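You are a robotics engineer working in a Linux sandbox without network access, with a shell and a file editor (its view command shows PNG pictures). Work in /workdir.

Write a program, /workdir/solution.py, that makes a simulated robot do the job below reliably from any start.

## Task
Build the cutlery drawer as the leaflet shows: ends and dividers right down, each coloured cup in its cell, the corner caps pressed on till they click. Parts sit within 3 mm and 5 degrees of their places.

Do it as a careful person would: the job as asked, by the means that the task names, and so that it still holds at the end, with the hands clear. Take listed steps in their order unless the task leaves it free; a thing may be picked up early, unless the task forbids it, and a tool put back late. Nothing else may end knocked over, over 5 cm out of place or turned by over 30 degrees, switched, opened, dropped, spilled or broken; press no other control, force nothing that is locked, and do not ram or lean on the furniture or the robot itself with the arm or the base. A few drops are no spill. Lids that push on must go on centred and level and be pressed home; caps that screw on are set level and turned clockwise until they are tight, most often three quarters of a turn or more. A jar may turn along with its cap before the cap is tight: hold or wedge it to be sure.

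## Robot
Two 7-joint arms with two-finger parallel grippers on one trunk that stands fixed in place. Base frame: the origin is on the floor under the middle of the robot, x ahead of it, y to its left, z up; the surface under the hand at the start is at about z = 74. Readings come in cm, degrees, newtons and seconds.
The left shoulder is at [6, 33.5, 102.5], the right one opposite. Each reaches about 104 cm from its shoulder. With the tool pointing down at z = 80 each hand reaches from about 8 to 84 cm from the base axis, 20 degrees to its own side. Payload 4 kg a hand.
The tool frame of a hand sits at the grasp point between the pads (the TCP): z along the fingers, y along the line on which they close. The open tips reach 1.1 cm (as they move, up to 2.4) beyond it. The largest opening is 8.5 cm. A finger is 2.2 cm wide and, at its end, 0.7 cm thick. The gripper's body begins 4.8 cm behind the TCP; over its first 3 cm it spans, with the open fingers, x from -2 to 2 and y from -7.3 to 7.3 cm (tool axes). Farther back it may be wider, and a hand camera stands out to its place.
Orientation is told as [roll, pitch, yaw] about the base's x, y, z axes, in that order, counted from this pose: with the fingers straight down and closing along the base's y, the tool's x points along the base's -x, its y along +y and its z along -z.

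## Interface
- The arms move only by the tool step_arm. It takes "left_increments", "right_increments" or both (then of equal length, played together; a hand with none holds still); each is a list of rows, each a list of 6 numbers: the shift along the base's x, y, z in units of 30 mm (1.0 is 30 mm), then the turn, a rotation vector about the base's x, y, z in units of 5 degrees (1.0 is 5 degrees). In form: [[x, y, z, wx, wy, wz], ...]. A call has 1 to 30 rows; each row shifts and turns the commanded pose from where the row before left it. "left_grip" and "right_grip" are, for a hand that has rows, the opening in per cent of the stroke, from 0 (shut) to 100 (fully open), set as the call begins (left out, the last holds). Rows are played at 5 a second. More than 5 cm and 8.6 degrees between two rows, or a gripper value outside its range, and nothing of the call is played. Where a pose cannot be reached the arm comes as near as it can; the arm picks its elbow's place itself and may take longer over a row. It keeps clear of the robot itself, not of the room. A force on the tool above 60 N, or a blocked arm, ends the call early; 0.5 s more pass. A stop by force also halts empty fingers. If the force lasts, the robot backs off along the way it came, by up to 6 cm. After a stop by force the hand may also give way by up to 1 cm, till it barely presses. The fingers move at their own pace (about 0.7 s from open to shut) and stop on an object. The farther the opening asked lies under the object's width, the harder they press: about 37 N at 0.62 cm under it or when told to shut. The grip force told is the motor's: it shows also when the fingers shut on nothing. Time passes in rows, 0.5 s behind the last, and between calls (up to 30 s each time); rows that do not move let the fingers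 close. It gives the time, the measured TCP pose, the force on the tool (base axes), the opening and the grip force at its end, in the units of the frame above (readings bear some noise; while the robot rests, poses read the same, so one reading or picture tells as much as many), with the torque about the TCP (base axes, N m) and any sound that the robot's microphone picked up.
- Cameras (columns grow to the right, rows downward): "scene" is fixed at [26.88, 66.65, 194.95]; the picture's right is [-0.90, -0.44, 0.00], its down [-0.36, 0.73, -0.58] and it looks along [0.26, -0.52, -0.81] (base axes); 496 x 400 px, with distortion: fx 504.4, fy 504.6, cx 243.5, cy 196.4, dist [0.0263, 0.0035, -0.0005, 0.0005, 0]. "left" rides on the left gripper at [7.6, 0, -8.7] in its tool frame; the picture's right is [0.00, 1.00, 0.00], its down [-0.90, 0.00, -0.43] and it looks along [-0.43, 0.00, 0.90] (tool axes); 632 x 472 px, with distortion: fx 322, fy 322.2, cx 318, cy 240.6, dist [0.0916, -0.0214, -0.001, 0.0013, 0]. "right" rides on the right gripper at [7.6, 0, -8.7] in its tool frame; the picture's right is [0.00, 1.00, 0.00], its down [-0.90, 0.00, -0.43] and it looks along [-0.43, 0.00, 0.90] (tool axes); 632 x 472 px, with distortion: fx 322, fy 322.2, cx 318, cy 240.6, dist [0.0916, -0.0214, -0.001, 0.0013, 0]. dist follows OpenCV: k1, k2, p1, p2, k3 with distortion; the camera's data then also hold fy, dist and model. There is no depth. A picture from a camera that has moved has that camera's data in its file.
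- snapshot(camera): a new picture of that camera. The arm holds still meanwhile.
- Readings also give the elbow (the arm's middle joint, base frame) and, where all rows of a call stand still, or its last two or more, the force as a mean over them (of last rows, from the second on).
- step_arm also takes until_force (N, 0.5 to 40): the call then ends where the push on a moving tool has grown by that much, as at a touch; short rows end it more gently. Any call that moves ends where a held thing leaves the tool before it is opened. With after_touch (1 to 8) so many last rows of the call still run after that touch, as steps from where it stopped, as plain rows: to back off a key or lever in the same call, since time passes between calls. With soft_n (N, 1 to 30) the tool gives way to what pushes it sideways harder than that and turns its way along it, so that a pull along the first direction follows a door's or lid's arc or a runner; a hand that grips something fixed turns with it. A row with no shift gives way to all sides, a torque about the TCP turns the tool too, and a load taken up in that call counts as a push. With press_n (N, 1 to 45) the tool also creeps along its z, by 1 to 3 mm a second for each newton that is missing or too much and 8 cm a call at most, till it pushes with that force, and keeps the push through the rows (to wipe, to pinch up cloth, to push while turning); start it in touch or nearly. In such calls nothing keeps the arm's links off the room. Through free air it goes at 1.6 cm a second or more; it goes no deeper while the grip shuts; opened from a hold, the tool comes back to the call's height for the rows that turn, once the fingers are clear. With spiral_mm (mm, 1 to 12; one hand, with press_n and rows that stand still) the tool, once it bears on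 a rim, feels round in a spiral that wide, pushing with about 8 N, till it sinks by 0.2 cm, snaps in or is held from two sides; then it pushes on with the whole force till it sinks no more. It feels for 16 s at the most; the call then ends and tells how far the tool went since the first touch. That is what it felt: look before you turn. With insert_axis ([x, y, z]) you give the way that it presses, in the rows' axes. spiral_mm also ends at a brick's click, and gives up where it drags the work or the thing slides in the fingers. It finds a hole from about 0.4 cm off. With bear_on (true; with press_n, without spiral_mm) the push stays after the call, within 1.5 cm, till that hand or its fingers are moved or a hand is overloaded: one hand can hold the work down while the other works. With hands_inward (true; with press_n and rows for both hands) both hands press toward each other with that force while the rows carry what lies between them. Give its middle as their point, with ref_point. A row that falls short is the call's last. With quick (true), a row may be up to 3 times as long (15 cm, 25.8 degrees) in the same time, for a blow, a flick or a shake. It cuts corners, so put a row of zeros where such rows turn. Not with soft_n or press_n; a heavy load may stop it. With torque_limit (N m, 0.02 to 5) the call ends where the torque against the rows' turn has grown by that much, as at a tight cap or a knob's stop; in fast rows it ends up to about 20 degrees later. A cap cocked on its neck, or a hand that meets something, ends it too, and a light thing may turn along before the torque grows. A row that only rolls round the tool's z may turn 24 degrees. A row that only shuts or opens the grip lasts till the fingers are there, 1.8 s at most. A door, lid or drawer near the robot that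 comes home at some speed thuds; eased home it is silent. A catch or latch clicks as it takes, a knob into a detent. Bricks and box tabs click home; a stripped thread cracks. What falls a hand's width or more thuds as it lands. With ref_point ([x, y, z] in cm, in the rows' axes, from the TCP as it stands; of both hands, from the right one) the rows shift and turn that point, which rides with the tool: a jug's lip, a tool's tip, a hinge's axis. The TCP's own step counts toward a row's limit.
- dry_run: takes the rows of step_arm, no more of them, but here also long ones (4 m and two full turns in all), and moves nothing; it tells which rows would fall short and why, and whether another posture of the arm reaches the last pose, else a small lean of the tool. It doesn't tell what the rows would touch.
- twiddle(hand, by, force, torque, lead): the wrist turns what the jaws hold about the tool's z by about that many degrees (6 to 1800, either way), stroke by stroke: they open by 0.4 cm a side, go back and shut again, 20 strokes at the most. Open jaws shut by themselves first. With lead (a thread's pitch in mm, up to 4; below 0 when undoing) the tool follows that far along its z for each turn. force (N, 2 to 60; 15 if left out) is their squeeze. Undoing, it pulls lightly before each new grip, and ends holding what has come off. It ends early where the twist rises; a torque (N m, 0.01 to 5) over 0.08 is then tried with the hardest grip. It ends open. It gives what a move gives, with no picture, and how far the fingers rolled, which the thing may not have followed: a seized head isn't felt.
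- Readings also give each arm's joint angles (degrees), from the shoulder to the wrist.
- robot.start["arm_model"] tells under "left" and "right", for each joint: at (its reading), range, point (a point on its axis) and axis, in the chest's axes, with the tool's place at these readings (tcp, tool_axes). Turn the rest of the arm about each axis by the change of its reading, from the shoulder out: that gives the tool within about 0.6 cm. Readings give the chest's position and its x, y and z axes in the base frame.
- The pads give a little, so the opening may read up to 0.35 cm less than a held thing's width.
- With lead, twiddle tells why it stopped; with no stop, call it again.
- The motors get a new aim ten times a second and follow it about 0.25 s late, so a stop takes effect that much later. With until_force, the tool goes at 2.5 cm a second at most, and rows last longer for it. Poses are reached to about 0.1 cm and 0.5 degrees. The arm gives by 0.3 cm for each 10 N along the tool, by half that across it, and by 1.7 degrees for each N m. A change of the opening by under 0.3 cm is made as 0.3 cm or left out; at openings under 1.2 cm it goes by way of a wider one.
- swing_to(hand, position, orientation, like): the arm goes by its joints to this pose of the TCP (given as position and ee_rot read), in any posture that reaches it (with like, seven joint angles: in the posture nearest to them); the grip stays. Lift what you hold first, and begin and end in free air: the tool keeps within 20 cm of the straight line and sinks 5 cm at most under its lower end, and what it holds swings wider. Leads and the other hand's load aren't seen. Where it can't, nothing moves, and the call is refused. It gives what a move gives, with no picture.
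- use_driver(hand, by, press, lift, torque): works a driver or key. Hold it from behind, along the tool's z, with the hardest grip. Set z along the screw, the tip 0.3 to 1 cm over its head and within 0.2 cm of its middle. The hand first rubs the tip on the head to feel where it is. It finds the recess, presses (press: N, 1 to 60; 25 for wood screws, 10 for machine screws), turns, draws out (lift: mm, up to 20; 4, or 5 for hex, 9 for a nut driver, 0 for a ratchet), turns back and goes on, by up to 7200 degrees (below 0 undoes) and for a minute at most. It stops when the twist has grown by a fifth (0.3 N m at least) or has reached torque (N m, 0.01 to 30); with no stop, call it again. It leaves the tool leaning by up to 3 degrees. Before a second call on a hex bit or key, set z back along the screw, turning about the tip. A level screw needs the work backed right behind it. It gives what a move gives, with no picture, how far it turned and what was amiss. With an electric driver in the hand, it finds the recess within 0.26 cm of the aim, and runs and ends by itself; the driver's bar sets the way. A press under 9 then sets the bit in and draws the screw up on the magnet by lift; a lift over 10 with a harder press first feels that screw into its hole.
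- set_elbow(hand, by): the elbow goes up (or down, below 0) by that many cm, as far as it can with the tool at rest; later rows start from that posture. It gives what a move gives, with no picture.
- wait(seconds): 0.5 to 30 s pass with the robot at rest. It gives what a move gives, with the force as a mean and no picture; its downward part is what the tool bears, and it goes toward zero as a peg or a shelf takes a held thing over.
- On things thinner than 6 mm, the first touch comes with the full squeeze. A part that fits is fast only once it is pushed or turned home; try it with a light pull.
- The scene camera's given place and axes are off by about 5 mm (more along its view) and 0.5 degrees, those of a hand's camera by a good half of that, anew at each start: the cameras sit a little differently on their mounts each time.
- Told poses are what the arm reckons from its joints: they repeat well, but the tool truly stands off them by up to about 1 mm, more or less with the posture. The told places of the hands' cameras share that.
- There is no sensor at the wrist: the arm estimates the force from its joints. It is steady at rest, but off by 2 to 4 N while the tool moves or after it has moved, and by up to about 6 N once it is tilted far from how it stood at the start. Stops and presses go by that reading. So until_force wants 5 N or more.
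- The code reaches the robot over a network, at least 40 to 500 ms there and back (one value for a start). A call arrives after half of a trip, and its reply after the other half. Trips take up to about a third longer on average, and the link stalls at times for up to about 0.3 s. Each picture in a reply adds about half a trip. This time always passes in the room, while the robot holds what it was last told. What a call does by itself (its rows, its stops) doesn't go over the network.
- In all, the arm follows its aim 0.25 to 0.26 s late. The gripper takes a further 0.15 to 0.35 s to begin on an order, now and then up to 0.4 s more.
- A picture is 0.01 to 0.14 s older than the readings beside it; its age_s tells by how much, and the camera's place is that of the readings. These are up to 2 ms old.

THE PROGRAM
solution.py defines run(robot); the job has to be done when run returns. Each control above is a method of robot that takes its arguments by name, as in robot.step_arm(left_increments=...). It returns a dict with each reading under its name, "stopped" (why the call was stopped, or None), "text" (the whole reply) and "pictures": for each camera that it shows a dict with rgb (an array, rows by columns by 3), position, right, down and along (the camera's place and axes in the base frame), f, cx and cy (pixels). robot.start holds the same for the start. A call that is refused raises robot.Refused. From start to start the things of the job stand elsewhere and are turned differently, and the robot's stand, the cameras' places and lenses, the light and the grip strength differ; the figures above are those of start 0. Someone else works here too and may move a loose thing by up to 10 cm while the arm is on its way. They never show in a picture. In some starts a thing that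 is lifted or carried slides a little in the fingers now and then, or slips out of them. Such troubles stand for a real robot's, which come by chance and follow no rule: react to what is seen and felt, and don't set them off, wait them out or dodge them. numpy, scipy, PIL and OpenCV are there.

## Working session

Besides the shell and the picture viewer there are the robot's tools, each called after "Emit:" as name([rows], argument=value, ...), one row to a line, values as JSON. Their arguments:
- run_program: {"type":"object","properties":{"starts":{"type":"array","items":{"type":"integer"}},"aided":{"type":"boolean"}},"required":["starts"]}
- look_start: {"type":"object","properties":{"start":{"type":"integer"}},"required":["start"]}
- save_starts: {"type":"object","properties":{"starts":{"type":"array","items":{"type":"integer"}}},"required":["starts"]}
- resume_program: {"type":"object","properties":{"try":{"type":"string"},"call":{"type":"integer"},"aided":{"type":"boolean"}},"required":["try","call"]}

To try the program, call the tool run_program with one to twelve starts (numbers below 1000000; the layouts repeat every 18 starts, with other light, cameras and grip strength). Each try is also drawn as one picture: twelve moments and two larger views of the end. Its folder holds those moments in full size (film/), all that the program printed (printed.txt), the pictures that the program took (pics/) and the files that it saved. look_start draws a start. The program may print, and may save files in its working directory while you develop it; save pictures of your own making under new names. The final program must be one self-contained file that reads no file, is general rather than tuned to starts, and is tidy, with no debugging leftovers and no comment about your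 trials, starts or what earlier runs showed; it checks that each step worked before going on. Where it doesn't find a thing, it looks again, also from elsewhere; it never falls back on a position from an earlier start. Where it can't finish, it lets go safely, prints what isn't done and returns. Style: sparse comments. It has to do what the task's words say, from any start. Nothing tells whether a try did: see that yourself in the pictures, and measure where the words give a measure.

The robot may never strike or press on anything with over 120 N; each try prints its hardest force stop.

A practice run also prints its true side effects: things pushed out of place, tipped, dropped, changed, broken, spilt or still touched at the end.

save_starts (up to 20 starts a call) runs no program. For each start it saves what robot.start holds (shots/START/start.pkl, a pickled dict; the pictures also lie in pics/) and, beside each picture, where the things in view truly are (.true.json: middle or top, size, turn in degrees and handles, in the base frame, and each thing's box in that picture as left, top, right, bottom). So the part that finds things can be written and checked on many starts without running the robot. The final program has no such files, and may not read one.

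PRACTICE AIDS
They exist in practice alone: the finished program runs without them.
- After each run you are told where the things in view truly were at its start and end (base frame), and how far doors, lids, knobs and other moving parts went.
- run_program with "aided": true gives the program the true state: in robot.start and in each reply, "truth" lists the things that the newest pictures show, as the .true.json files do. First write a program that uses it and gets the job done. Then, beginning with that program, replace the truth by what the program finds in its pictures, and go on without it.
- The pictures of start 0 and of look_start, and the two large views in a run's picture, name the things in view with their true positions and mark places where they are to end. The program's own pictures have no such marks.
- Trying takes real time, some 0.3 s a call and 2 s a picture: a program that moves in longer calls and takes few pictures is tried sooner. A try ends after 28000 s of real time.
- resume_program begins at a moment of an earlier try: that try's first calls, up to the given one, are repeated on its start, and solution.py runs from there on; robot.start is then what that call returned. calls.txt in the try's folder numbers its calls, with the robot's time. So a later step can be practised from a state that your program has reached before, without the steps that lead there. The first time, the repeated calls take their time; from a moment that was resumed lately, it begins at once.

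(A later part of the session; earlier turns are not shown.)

```bash
cd /workdir/dev; ls; ./mk.sh; wc -l ../solution.py; ls /workdir; cat mk.sh; cat dbghead.py
```

```text
b_one.py
b_press.py
bend.py
c1.py
d1.py
d2.py
d3.py
dbg.py
dbghead.py
e1.py
e10.py
e11.py
e2.py
e3.py
e4.py
e5.py
e6.py
e7.py
e8.py
e9.py
ed1.py
ed2.py
ed3.py
ed4.py
ed5.py
fit0.py
fit8.pkl
geo.py
h1.py
h2.py
h3.py
h4.py
j1.py
lib0.py
log.txt
m1.py
m2.py
m3.py
m4.py
mk.sh
mont.py
o1.py
o2.py
off.py
q1.py
q2.py
q3.py
q4.py
q5.py
r1.py
r2.py
r3.py
rep.py
res.py
sc.py
src
sub.py
sv.py
sv2.py
sv3.py
sv4.py
sv5.py
t1.py
t10.py
t11.py
t12.py
t2.py
t3.py
t4.py
t5.py
t6.py
t7.py
t8.py
t9.py
tail_drop.py
tail_dry.py
tail_inj.py
tail_rake.py
tail_res.py
tail_sw.py
v1.py
x_core.py
y.py
y2.py
2194 ../solution.py
dev
pics
runs
shots
solution.py
start0
#!/bin/sh
cd /workdir/dev; (cat src/a_base.py dbghead.py; for f in src/[b-z]_*.py; do echo; echo; cat $f; done; [ -n "$1" ] && cat $1) > ../solution.py; python3 -c "import ast;ast.parse(open('../solution.py').read())"
import pickle, time
np.set_printoptions(precision=2, suppress=True, linewidth=200)
def dbg(*a):
    with open('log.txt', 'a') as f: print(*[round(float(x), 2) if isinstance(x, (float, np.floating)) else x for x in a], file=f)
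DEBUG = False
STATES = []
MARKS = []
def freeze(things):
    sh = [t for t in things if t.kind == 'shell']
    return [dict(name=t.name, kind=t.kind, paint=t.paint, T=t.T, lost=t.lost, seat=t.seat, rider=bool(sh) and t in sh[0].riders) for t in things]
def dump(arm):
    STATES.append(dict(hand=arm.hand, things=freeze(arm.things), error=arm.camera.error, tone=arm.camera.table_tone, width=arm.width, mate=(arm.mate.T, arm.mate.width),
                       load=arm.things.index(arm.load) if arm.load else None, hold=arm.hold))
    pickle.dump((STATES, MARKS), open('state.pkl', 'wb'))
def checkpoint(b, step):
    MARKS.append(dict(step=[s is step for s in b.steps].index(True), things=freeze(b.things), cams=[(a.camera.error, a.camera.table_tone) for a in b.arms], spots=b.table, clock=b.arms[0].clock))
    pickle.dump((STATES, MARKS), open('state.pkl', 'wb'))
    dbg('==', len(MARKS) - 1, step.name, 'clock', b.arms[0].clock, 'cpu', round(time.process_time()))
```

```bash
cd /workdir/dev; cat src/a_base.py src/b_shapes.py
```

```text
"""Builds the cutlery drawer: finds the parts with the hand cameras, fits their edges and sets them in."""
import collections
import contextlib
import copy
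import functools
import itertools

import cv2
import numpy as np
from scipy.optimize import minimize
from scipy.spatial.transform import Rotation

X, Y, Z = np.eye(3)
DOWN = np.diag([-1.0, 1.0, -1.0])
HANDS = ("left", "right")
TABLE = 74.0


def rot(vec):
    return cv2.Rodrigues(np.radians(np.asarray(vec, float)))[0]


def rotvec(R):
    return Rotation.from_matrix(R).as_rotvec(degrees=True)


def pose(p=(0, 0, 0), R=None):
    T = np.eye(4)
    T[:3, 3] = p
    if R is not None:
        T[:3, :3] = R
    return T


def shift(x=0.0, y=0.0, z=0.0):
    return pose((x, y, z))


def raised(T, height):
    return shift(z=height) @ T


def turn(x=0.0, y=0.0, z=0.0):
    return pose(R=rot((x, y, z)))


def standing(x, y, yaw, z=TABLE):
    return pose((x, y, z), rot(Z * yaw))


def inv(T):
    return pose(-T[:3, :3].T @ T[:3, 3], T[:3, :3].T)


def apply(T, P):
    return np.asarray(P, float) @ T[:3, :3].T + T[:3, 3]


def moved(T, step):
    """T shifted by step[:3] and turned about its own origin by step[3:], in the outer axes."""
    return pose(T[:3, 3] + step[:3], rot(step[3:]) @ T[:3, :3])


def gap(A, B):
    """The step that takes A to B."""
    return np.r_[B[:3, 3] - A[:3, 3], rotvec(B[:3, :3] @ A[:3, :3].T)]


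def yaw_of(T):
    return np.degrees(np.arctan2(T[1, 0], T[0, 0]))


def tilt_of(T):
    return np.degrees(np.arccos(np.clip(T[2, 2], -1, 1)))


def norm(v):
    return float(np.linalg.norm(v))


def unit(v):
    return v / np.maximum(np.linalg.norm(v, axis=-1, keepdims=True), 1e-9)


def wrap(angle, period=360.0):
    return (angle + period / 2) % period - period / 2


def other(hand):
    return "left" if hand == "right" else "right"


# ---------------------------------------------------------------- shapes (cm; z up from the foot)

class Shape:
    """Boxes that fill a thing, and points along its edges with the normals of the two faces that meet there."""

    def __init__(self, boxes, edges=()):
        self.boxes = np.array(boxes, float).reshape(-1, 3, 2)
        self.lo, self.hi = self.boxes[:, :, 0].min(0), self.boxes[:, :, 1].max(0)
        self.edges = list(edges)
        if self.edges:
            self.points, self.dirs, self.normals, self.radii, self.weights = map(np.array, zip(*self.edges))
        skin = []
        for box in self.boxes:
            step = np.clip(np.prod(np.ptp(box, axis=1)) ** (1 / 3) / 4, 0.5, 2.0)
            axes = [np.linspace(a, b, int((b - a) / step) + 2) for a, b in box]
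            grid = np.stack(np.meshgrid(*axes), -1).reshape(-1, 3)
            skin.append(grid[((grid == box[:, 0]) | (grid == box[:, 1])).any(1)])
        self.skin = np.vstack(skin)
        self.middle = (self.lo + self.hi) / 2
        self.corners = np.array(list(itertools.product(*zip(self.lo, self.hi))))

    def distance(self, points):
        d = np.maximum(self.boxes[:, :, 0] - points[:, None], points[:, None] - self.boxes[:, :, 1])
        return (np.linalg.norm(np.maximum(d, 0), axis=2) + np.minimum(d.max(2), 0)).min(1)

    def hides(self, points, eye, pad):
        d = eye - points
        d = np.where(np.abs(d) < 1e-9, 1e-9, d)[:, None]
        a = (self.boxes[:, :, 0] - pad - points[:, None]) / d
        b = (self.boxes[:, :, 1] + pad - points[:, None]) / d
        enter, leave = np.minimum(a, b).max(2), np.maximum(a, b).min(2)
        return ((leave > np.maximum(enter, 0)) & (enter < 1)).any(1)


def edge(a, b, n1, n2, radius=0.0, weight=1.0, step=0.4):
    a, b = np.array(a, float), np.array(b, float)
    count = max(1, int(norm(b - a) / step))
    return [(a + (b - a) * (i + 0.5) / count, (b - a) / norm(b - a), (n1, n2), radius, weight) for i in range(count)]


def carved(adds, cuts=(), bevel=0.07, edges=(), boxes=()):
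    """The shape of some boxes less others."""
    adds, cuts = [np.reshape(np.array(b, float), (-1, 3, 2)) for b in (adds, cuts)]
    ticks = [np.unique(np.round(np.r_[adds[:, a], cuts[:, a]], 4)) for a in range(3)]
    full = np.zeros([len(t) + 1 for t in ticks], int)
    for value, group in ((1, adds), (0, cuts)):
        for box in group:
            full[tuple(slice(*(np.searchsorted(ticks[a], box[a] - 1e-3) + 1)) for a in range(3))] = value
    edges, boxes = list(edges), list(boxes)
    for a, b, c in ((0, 1, 2), (1, 2, 0), (2, 0, 1)):
        A, B, C = np.eye(3)[[a, b, c]]
        for j, k in itertools.product(range(len(ticks[b])), range(len(ticks[c]))):
            at = 0
            for cells, run in itertools.groupby(map(tuple, full.transpose(a, b, c)[:, j:j + 2, k:k + 2].reshape(-1, 4))):
                length = len(list(run))
                if sum(cells) % 2:
                    convex = sum(cells) == 1
                    odd = cells.index(int(convex))
                    sign = 1 if convex else -1
                    base = B * ticks[b][j] + C * ticks[c][k]
                    edges += edge(base + A * ticks[a][at - 1], base + A * ticks[a][at + length - 1],
                                  B * sign * (1 - odd // 2 * 2), C * sign * (1 - odd % 2 * 2),
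                                  bevel * convex, 1.0 if convex else 0.3)
                at += length
    left = full.copy()
    for low in np.argwhere(full):
        if left[tuple(low)]:
            high = low + 1
            for a in (0, 2, 1):
                while full[tuple(map(slice, low, high + np.eye(3, dtype=int)[a]))].all():
                    high[a] += 1
            left[tuple(map(slice, low, high))] = 0
            boxes.append([(ticks[a][low[a] - 1], ticks[a][high[a] - 1]) for a in range(3)])
    return Shape([np.reshape(b, (3, 2)) for b in boxes], edges)


def both_x(x0, x1, *rest):
    return [(x0, x1, *rest), (-x1, -x0, *rest)]


def both_y(x0, x1, y0, y1, z0, z1):
    return [(x0, x1, y0, y1, z0, z1), (x0, x1, -y1, -y0, z0, z1)]


def ring(radius, z, slopes, weight=1.0, count=24):
    """A circle between two faces whose normals rise by these angles."""
    outs = [rot(Z * 360 * i / count) @ X for i in range(count)]
    return [(out * radius + Z * z, np.cross(Z, out), [out * np.cos(a) + Z * np.sin(a) for a in np.radians(slopes)], 0, weight)
            for out in outs]


def rod(a, b, radius, step):
    """The two outlines of a cylinder: one normal of zero marks them."""
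    return sum((edge(a, b, Z * side, Z * 0, radius, 1.0, step) for side in (1, -1)), [])


def discs(radius, z0, z1):
    return [(-radius * np.cos(a), radius * np.cos(a), -radius * np.sin(a), radius * np.sin(a), z0, z1)
            for a in np.radians((15, 35, 55, 75))]


def cup_shape(top=2.8, foot=2.68, height=6.6, wall=0.25, corner=0.42, lip=0.11):
    edges, boxes = [], []
    for k in range(4):
        R = rot(Z * 90 * k)
        u, v = R @ X, R @ Y
        for half, z, normals, weight in ((top, height, (u, Z), 1.0), (top - wall, height, (-u, Z), 0.4),
                                         (foot, 0.0, (u, -Z), 0.5)):
            edges += edge(u * half - v * 2.1 + Z * z, u * half + v * 2.1 + Z * z, *normals, lip, weight, 0.3)
        edges += edge((u + v) * foot + Z * 0.2, (u + v) * top + Z * (height - 0.1), u, v, corner, 0.7)
    for z0, z1 in ((0, 2.2), (2.2, 4.4), (4.4, height)):
        half = foot + (top - foot) * z0 / height - 0.05
        boxes += both_x(half - wall + 0.12, half, 0.2 - half, half - 0.2, z0, z1)
        boxes += both_y(0.2 - half, half - 0.2, half - wall + 0.12, half, z0, z1)
    return Shape(boxes + [(-2.4, 2.4, -2.4, 2.4, 0, 0.3)], edges)


def cap_shape(radius=1.05, height=1.3, top=0.95, shoulder=1.12, socket=0.27):
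    return Shape(discs(top - 0.02, 0, height - 0.05),
                 ring(top, height, (90, 27)) + ring(radius, shoulder, (27, 0), 0.6) + ring(radius, 0, (0, -90), 0.6)
                 + ring(socket, 0, (-90, -90), 1.0, 12) + rod(Z * 0.1, Z * shoulder, radius, 0.15))


def stand_shape(half):
    return carved([(-half, half, -3.6, 3.6, 0, 0.5)] + both_x(half - 2, half, -3.6, 3.6, 0, 2),
                  both_y(-half, half, 1.9, 2.6, 0.5, 2))


def pad_shape(inner=4.27, grey=4.41, outer=4.92, half=1.1, tip=1.1, root=-2.65):
    """The open fingers' pads as their own camera sees them."""
    edges = []
    for s in (1, -1):
        for x, y in ((-half, inner), (half, grey), (half, outer)):
            edges += edge((x, y * s, root + 0.3), (x, y * s, tip - 0.7), X, X, 0, 0.1, 0.15)
        for z in (root, tip - 0.35):
            edges += edge((half, (grey + 0.05) * s, z), (half, (outer - 0.05) * s, z), X, X, 0, 0.1, 0.04)
        edges += edge((-0.5, inner * s, tip), (0.5, inner * s, tip), X, X, 0, 0.1, 0.15)
    return Shape([(0, 0, 0, 0, 0, 0)], edges)


FLOOR, RIM, GROOVE = 0.8, 7.5, 0.72
CROSS_AT, END_AT, LONG_AT = (5.5, 11.9), 18.6, 3.2
PIN_X, PIN_Y, PIN_TOP = 18.6, 10.1, 8.2
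SLOTS = [(x - GROOVE / 2, x + GROOVE / 2) for x in CROSS_AT]
PANEL_GROOVES = both_y(0.2, 0.6, LONG_AT - GROOVE / 2, LONG_AT + GROOVE / 2, 0, 6.7)
PANEL = (-0.6, 0.6, -9.65, 9.65, 0, 6.7)
SHAPES = {
    "shell": carved(both_y(-20, 20, 9.3, 10.8, 0, RIM) + [(-20, 20, -9.3, 9.3, 0, FLOOR)],
                    [box for x0, x1 in SLOTS + [(17.94, 19.26), (-19.26, -17.94)]
                     for box in both_y(x0, x1, 9.3, 9.71, FLOOR, RIM)]),
    "back": carved([PANEL], PANEL_GROOVES),
    "front": carved([PANEL, (-1.5, -0.6, -8, 8, 0, 6.0), (-3.1, -1.5, -12.3, 12.3, 0, 9.2)], PANEL_GROOVES,
                    edges=rod((-5.63, -4, 4.98), (-5.63, 4, 4.98), 0.44, 0.3),
                    boxes=[(-6.0, -5.3, -5, 5, 4.65, 5.3)] + both_y(-5.3, -3.1, 4.4, 5.2, 4.65, 5.3)),
    "cross": carved([(-9.65, 9.65, -0.3, 0.3, 0, 5.5)],
                    both_x(LONG_AT - GROOVE / 2, LONG_AT + GROOVE / 2, -0.3, 0.3, 2.7, 5.5)),
    "long": carved([(-18.35, 18.35, -0.3, 0.3, 0, 5.5)], [(x0, x1, -0.3, 0.3, 0, 2.8) for x0, x1 in SLOTS]),
    "cup": cup_shape(),
    "cap": cap_shape(),
    "long stand": stand_shape(16.2),
    "short stand": stand_shape(8.2),
    "leaflet": carved([(-20.9, 20.9, 0, 0.3, 0, 30.2)], bevel=0.0),
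    "pads": pad_shape(),
}


def dabs(*boxes):
    """Points on the faces of boxes, clear of their edges."""
    points = []
    for box, a in itertools.product(np.reshape(boxes, (-1, 3, 2)), range(3)):
        spans = np.ptp(box, axis=1)
        axes = [np.linspace(*box[i], 2 * int(spans[i] / max(0.6, spans.max() / 12)) + 3)[1::2] for i in range(3)]
        axes[a] = box[a]
        points.append(np.stack(np.meshgrid(*axes), -1).reshape(-1, 3))
    return np.vstack(points)


PAINTED = {"shell": (-17, 17, -8.5, 8.5, FLOOR, FLOOR), "back": PANEL, "front": (-3.1, -1.5, -12.3, 12.3, 0, 9.2),
           "cross": (-9.65, 9.65, -0.3, 0.3, 0, 5.5), "long": (-18.35, 18.35, -0.3, 0.3, 0, 5.5),
           "cup": (-2.7, 2.7, -2.7, 2.7, 0, 6.6), "cap": (-0.7, 0.7, -0.7, 0.7, 0, 1.3)}
DABS = {kind: dabs(box) for kind, box in PAINTED.items()}
SOLIDS = {kind: Shape([box]) for kind, box in PAINTED.items()}
SQUARE = np.array([(x, y, 0) for x in (-1, -0.4, 0.4, 1) for y in (-1, -0.4, 0.4, 1) if abs(x) != abs(y)])
# points on the rim of a thing's opening, and points within it
MOUTHS = {"cup": (SQUARE * 2.67 + Z * 6.65, SQUARE * 1.8 + Z * 6.65), "cap": (SQUARE * 0.65 - Z * 0.05, SQUARE * (0.12, 0.18, 0) - Z * 0.05)}


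def tip_reach(width):
    """How far the fingertips stand out beyond the TCP."""
    return np.sqrt(5.75 ** 2 - (width / 2 - 0.57) ** 2) - 3.3


@functools.lru_cache(None)
def hand_shape(width, camera=True):
    y, z = width / 2, tip_reach(width)
    boxes = (both_y(-1.1, 1.1, y, y + 0.8, z - 3.75, z - 0.25) + both_y(-0.85, 0.85, y, y + 0.8, z - 0.25, z)
             + both_y(-0.8, 0.8, y + 0.8, y + 1.35, z - 3, z - 0.9)
             + both_y(-1.4, 1.4, y + 0.5, y + 2.4, z - 5.2, z - 3) + both_y(-2, 2, y, y + 3.3, -8.5, z - 4.2)
             + [(-2, 2, -y - 0.1, y + 0.1, -8.5, -5.2), (-3, 3, -6.4, 6.4, -10, -6.4), (-4, 4, -4, 4, -14, -8.5),
                (-6.6, -4, -2.2, 2.2, -13.5, -7.8), (-4.6, 4.6, -4.6, 4.6, -34, -14)])
    return Shape(boxes + [(4, 10.5, -2.6, 2.6, -12.5, -7.6), (4, 8, -4.6, 4.6, -18, -13.5)] * camera)
```

```bash
cd /workdir/dev; cat src/c_fit.py
```

```text
# ---------------------------------------------------------------- edge fitting

MOUNT = pose((7.626, 0, -8.617), rot(Z * 90) @ rot(X * -25.5))
ON_TABLE = (1.0, 1.0, 0.02, 0.05, 0.05, 4.0)
ANYHOW = (1.0, 1.0, 1.0, 6.0, 6.0, 6.0)


class Thing:
    """A shape with a pose, and riders that move with it."""

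    def __init__(self, name, kind, T=None, paint=None):
        self.name, self.kind, self.place, self.paint = name, kind, T, paint or kind
        self.shape, self.lost, self.riders, self.seat = SHAPES[kind], False, [], None
        self.loose, self.axes = ON_TABLE, np.eye(3)
        self.mishaps, self.strayed = [], False

    @contextlib.contextmanager
    def loosened(self, loose, axes=np.eye(3)):
        """Says how far a fit may shift and turn it, in these axes."""
        before, self.loose, self.axes = (self.loose, self.axes), loose, axes
        try:
            yield
        finally:
            self.loose, self.axes = before

    @property
    def T(self):
        return self.place

    @T.setter
    def T(self, T):
        self.place = T
        for rider in self.riders:
            rider.T = T @ rider.seat


class Camera:
    """What a hand camera's mount is off by, and how far its edges bleed into the dark (px)."""

    def __init__(self):
        self.error = np.zeros(7)
        self.table_tone = np.array([0.17, -0.3, 4.8])


def edge_field(logs, full):
    """Sharp edges, one from `full` on, times the cosine and sine of twice their direction."""
    dx, dy = cv2.Sobel(logs, cv2.CV_32F, 1, 0, scale=1 / 8), cv2.Sobel(logs, cv2.CV_32F, 0, 1, scale=1 / 8)
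    field = np.dstack([(dy * dy - dx * dx).sum(2), -2 * (dx * dy).sum(2)])
    power = np.linalg.norm(field, axis=2) + 1e-9
    ridge = np.sqrt(power) - 0.9 * cv2.GaussianBlur(np.sqrt(power), (0, 0), 1.3)
    return field * (np.clip(ridge / full, 0, 1) / power)[..., None]


class View:
    def __init__(self, picture, camera, width):
        self.picture, self.camera, self.width = picture, camera, width
        self.image = picture["rgb"].astype(np.float32)
        axes = Rotation.from_matrix(np.stack([picture[k] for k in ("right", "down", "along")], 1)).as_matrix()
        self.tool = pose(picture["position"], axes) @ inv(MOUNT)
        self.error = np.zeros(6)
        self.sway = (0.03, 0.04)
        self.blockers = []

    @property
    def eye(self):
        return moved(self.tool, self.error) @ moved(MOUNT, self.camera.error[:6])

    def logs(self):
        return np.log(cv2.GaussianBlur(self.image, (0, 0), 0.8) + 8)

    def tones(self):
        red, green, blue = self.logs.transpose(2, 0, 1)
        return np.dstack([red - green, blue - green, self.logs.mean(2)])

    def edges(self):
        return edge_field(self.logs, 0.025)

    def clear(self):
        """One where the camera's own hand is out of the way."""
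        p, (rows, columns) = self.picture, self.image.shape[:2]
        u, v = np.meshgrid(np.linspace(0, columns, 80), np.linspace(0, rows, 60))
        far = apply(MOUNT, np.c_[(u.ravel() - p["cx"]) / p["f"], (v.ravel() - p["cy"]) / p["f"], np.ones(u.size)] * 30)
        hidden = hand_shape(round(self.width, 1), False).hides(far, MOUNT[:3, 3], 0.25).reshape(u.shape)
        return cv2.resize(1 - hidden.astype(np.float32), (columns, rows))

    def sample(self, layer, points):
        """A layer's values at the points, and whether they are in view."""
        uv, inside = self.project(points)
        flat = uv.reshape(-1, uv.shape[-2], 2).astype(np.float32)
        values = cv2.remap(layer, flat, None, cv2.INTER_LINEAR, borderMode=cv2.BORDER_REPLICATE)
        clear = cv2.remap(self.clear, flat, None, cv2.INTER_LINEAR).reshape(inside.shape) > 0.9
        return values.reshape(inside.shape + layer.shape[2:]), inside & clear

    def scale(self, points):
        """Pixels to a centimetre at the points."""
        return self.picture["f"] / np.linalg.norm(points - self.eye[:3, 3], axis=1)

    def pixels(self, local):
        p = self.picture
        depth = np.maximum(local[..., 2], 0.5)
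        x, y = local[..., 0] / depth, local[..., 1] / depth
        r2 = np.minimum(x * x + y * y, 2.0)
        k1, k2, p1, p2, k3 = p["dist"]
        scale = 1 + r2 * (k1 + r2 * (k2 + r2 * k3))
        return np.stack([p["f"] * (x * scale + 2 * p1 * x * y + p2 * (r2 + 2 * x * x)) + p["cx"],
                         p["fy"] * (y * scale + 2 * p2 * x * y + p1 * (r2 + 2 * y * y)) + p["cy"]], -1)

    def project(self, points, border=5):
        local = apply(inv(self.eye), points)
        uv = self.pixels(local)
        size = np.array(self.image.shape[1::-1])
        return uv, (local[..., 2] > 3) & (uv > border).all(-1) & (uv < size - 1 - border).all(-1)

    def visible(self, points, things, own=None):
        eye = self.eye[:3, 3]
        keep = np.flatnonzero(self.project(points)[1])
        solids = [(t.shape, t.T, -0.03 if t is own else 0.1) for t in things] + self.blockers
        solids.append((hand_shape(round(self.width, 1), False), moved(self.tool, self.error), 0.06))
        for shape, T, pad in solids:
            back = inv(T)
            keep = keep[~shape.hides(apply(back, points[keep]), apply(back, eye), pad)]
        return keep

    def edge_offsets(self, uv, normals, reach):
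        """Distance along each normal to the strongest edge nearby, its strength and its sign."""
        far = np.ceil(reach.max()) + 1.5
        steps = np.arange(-far, far + 0.01, 0.5)
        along = np.stack([-normals[:, 1], normals[:, 0]], 1)
        profile = 0
        for aside in (-1.2, 0, 1.2):
            at = ((uv + along * aside)[:, None] + normals[:, None] * steps[:, None]).astype(np.float32)
            profile = profile + cv2.remap(self.image, at, None, cv2.INTER_CUBIC, borderMode=cv2.BORDER_REPLICATE) / 3
        slope = (profile[:, 4:] + profile[:, 3:-1] - profile[:, 1:-3] - profile[:, :-4]) / 2
        g = np.linalg.norm(slope, axis=2)
        peaks = (g[:, 1:-1] >= g[:, :-2]) & (g[:, 1:-1] > g[:, 2:])
        spread = (steps[3:-3] / reach[:, None]) ** 2
        score = peaks * g[:, 1:-1] * np.exp(-spread) * (spread <= 1)
        row, best = np.arange(len(uv)), score.argmax(1) + 1
        a, b, c = g[row, best - 1], g[row, best], g[row, best + 1]
        offset = steps[best + 2] + np.clip(0.25 * (a - c) / np.minimum(a - 2 * b + c, -1e-6), -0.5, 0.5)
        strength = b * (score.max(1) > 0) * 140 / (60 + profile[row, best + 2].mean(1))
        return offset, strength, np.sign(slope[row, best].sum(1))


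def outline(view, thing, things, inner=0.9):
    """The edge points of a thing that a view should show, with their directions and weights."""
    shape, T = thing.shape, thing.T
    points, dirs = apply(T, shape.points), shape.dirs @ T[:3, :3].T
    normals = shape.normals @ T[:3, :3].T
    sight = view.eye[:3, 3] - points
    sight /= np.linalg.norm(sight, axis=1, keepdims=True)
    facing = np.einsum("nij,nj->ni", normals, sight)
    is_rod = ~normals[:, 1].any(1)
    out = normals.sum(1)
    side = np.cross(dirs, sight)
    foreshortening = np.linalg.norm(side, axis=1)
    side /= np.maximum(foreshortening, 1e-6)[:, None]
    side *= np.where(np.where(is_rod, shape.normals[:, 0, 2], (side * out).sum(1)) < 0, -1, 1)[:, None]
    silhouette = (facing.min(1) < 0) | is_rod
    bulge = np.where(silhouette[:, None], side, out * 0.707)
    solid = points + np.where(is_rod[:, None], bulge * shape.radii[:, None], 0)
    points = points + (bulge - np.where(is_rod[:, None], 0, out)) * shape.radii[:, None]
    weights = shape.weights * np.where(silhouette, np.where(np.abs(facing).min(1) < 0.1, 0.6, 1.0), inner)
    usable = ((facing.max(1) > 0.06) | is_rod) & (foreshortening > 0.25) & (silhouette | (facing.min(1) > 0.15))
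    if thing.kind == "pads":
        return points, dirs, shape.weights
    keep = np.flatnonzero(usable)
    keep = keep[view.visible(solid[keep], things, thing)]
    return points[keep], dirs[keep], weights[keep]


def outlines(view, thing, things, inner=0.9, without=()):
    """The same for a thing together with its riders."""
    parts = [thing] + [rider for rider in thing.riders if rider not in without]
    return map(np.concatenate, zip(*(outline(view, part, things, inner) for part in parts)))


def edge_gains(view, points, dirs):
    """Where edge points show, their normals there, and how far they move along these as the points shift."""
    eye = view.eye
    local = apply(inv(eye), points)
    uv = view.pixels(local)
    along = unit(view.pixels(local + 0.01 * dirs @ eye[:3, :3]) - uv)
    normals = np.stack([-along[:, 1], along[:, 0]], 1)
    gain = np.stack([((view.pixels(local + 1e-3 * a) - uv) * normals).sum(1) * 1e3 for a in np.eye(3)], 1)
    return uv, normals, gain @ eye[:3, :3].T


def edge_terms(view, points, dirs, reach):
    uv, normals, gain = edge_gains(view, points, dirs)
    offset, strength, sign = view.edge_offsets(uv, normals, reach)
    return gain, offset + view.camera.error[6] * sign, strength, sign


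def motion_terms(gain, points, T, axes):
    return np.c_[gain @ axes, np.radians(np.cross(points - T[:3, 3], gain)) @ axes]


def insight(view, thing, scene):
    """The information on a thing's pose that a view would give."""
    points, dirs, weights = outline(view, thing, scene, 0.2)
    J = motion_terms(edge_gains(view, points, dirs)[2], points, thing.T, thing.axes)
    return J.T @ (J * weights[:, None]) / 2


def doubt(information, thing):
    """How far off a thing's corners may be with that much information."""
    J = motion_terms(np.tile(np.eye(3), (8, 1)), np.repeat(apply(thing.T, thing.shape.corners), 3, 0), thing.T, thing.axes)
    return np.sqrt(np.trace(J @ np.linalg.solve(information + np.diag(np.power(thing.loose, -2.0)), J.T)) / 8)


def fit(views, free, scene=(), reaches=(5, 4, 3, 2, 2), calibrate=False, steady=False):
    """Moves the free things (and the views a little) till their edges lie on those of the pictures."""
    scene = list(free) + [t for t in scene if t not in free]
    priors = [t.T for t in free]
    cameras = list(dict.fromkeys(v.camera for v in views)) if calibrate else []
    pads = Thing("pads", "pads")
    first_view = 6 * len(free)
    first_camera = first_view + 6 * len(views)
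    size = first_camera + 7 * len(cameras)
    for reach in reaches:
        state = np.concatenate([(gap(T0, t.T).reshape(2, 3) @ t.axes).ravel() for t, T0 in zip(free, priors)]
                               + [v.error * (not steady) for v in views] + [c.error for c in cameras])
        stiffness = np.concatenate([t.loose for t in free] + [np.repeat(v.sway, 3) for v in views]
                                   + [np.full(7, 0.3)] * len(cameras)) ** -2.0
        H, b = np.diag(stiffness), -stiffness * state
        for j, view in enumerate(views):
            tool = pads.T = moved(view.tool, view.error)
            for i, thing in enumerate(list(free) + [pads] * (calibrate and view.width > 8.4)):
                points, dirs, weights = outlines(view, thing, scene, 0.2, free)
                if len(points) < 4:
                    continue
                pixels = 2 + (reach - 2) * np.clip(view.scale(points) / 7, 1, 1 if thing is pads else 3)
                gain, offset, strength, sign = edge_terms(view, points, dirs, pixels)
                w = np.clip((strength - 8) / 25, 0, 1) * weights / (1 + (offset / (0.35 * pixels)) ** 2) ** 2 * 2
                terms, slots = [], []
                if thing is not pads:
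                    terms += [motion_terms(gain, points, thing.T, thing.axes), -motion_terms(gain, points, tool, np.eye(3))]
                    slots += [6 * i + np.arange(6), first_view + 6 * j + np.arange(6)]
                if calibrate:
                    terms += [-motion_terms(gain, points, view.eye, tool[:3, :3]), -sign[:, None]]
                    slots.append(first_camera + 7 * cameras.index(view.camera) + np.arange(7))
                J, slots = np.hstack(terms), np.concatenate(slots)
                H[np.ix_(slots, slots)] += J.T @ (J * w[:, None])
                b[slots] += J.T @ (w * offset)
        step = np.linalg.solve(H, b)
        for i, thing in enumerate(free):
            thing.T = moved(thing.T, (step[6 * i:6 * i + 6].reshape(2, 3) @ thing.axes.T).ravel())
        for j, view in enumerate(views):
            view.error = view.error + step[first_view + 6 * j:][:6] * (not steady)
        for k, camera in enumerate(cameras):
            camera.error = camera.error + step[first_camera + 7 * k:][:7]


def find_pads(view):
    """A first guess of a camera's place on its mount, from where it sees the open fingers."""
    shape = SHAPES["pads"]
    grey = cv2.GaussianBlur(np.log(view.image.mean(2) + 15), (0, 0), 1.2)
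    slope = np.dstack([cv2.Sobel(grey, cv2.CV_32F, 1, 0), cv2.Sobel(grey, cv2.CV_32F, 0, 1)])
    local = apply(inv(MOUNT), shape.points)
    along = view.pixels(local + 0.01 * shape.dirs @ MOUNT[:3, :3]) - view.pixels(local)
    normals = np.stack([-along[:, 1], along[:, 0]], 1) / np.linalg.norm(along, axis=1, keepdims=True)
    offsets = np.array(list(itertools.product(np.linspace(-0.7, 0.7, 29), repeat=3)))
    uv = view.pixels(local - (offsets @ MOUNT[:3, :3])[:, None]).astype(np.float32)
    score = np.minimum(np.abs((cv2.remap(slope, uv, None, cv2.INTER_LINEAR) * normals).sum(2)), 1.0).mean(1)
    view.camera.error[:3] = offsets[np.argmax(score - 0.05 * (offsets ** 2).sum(1))]
```

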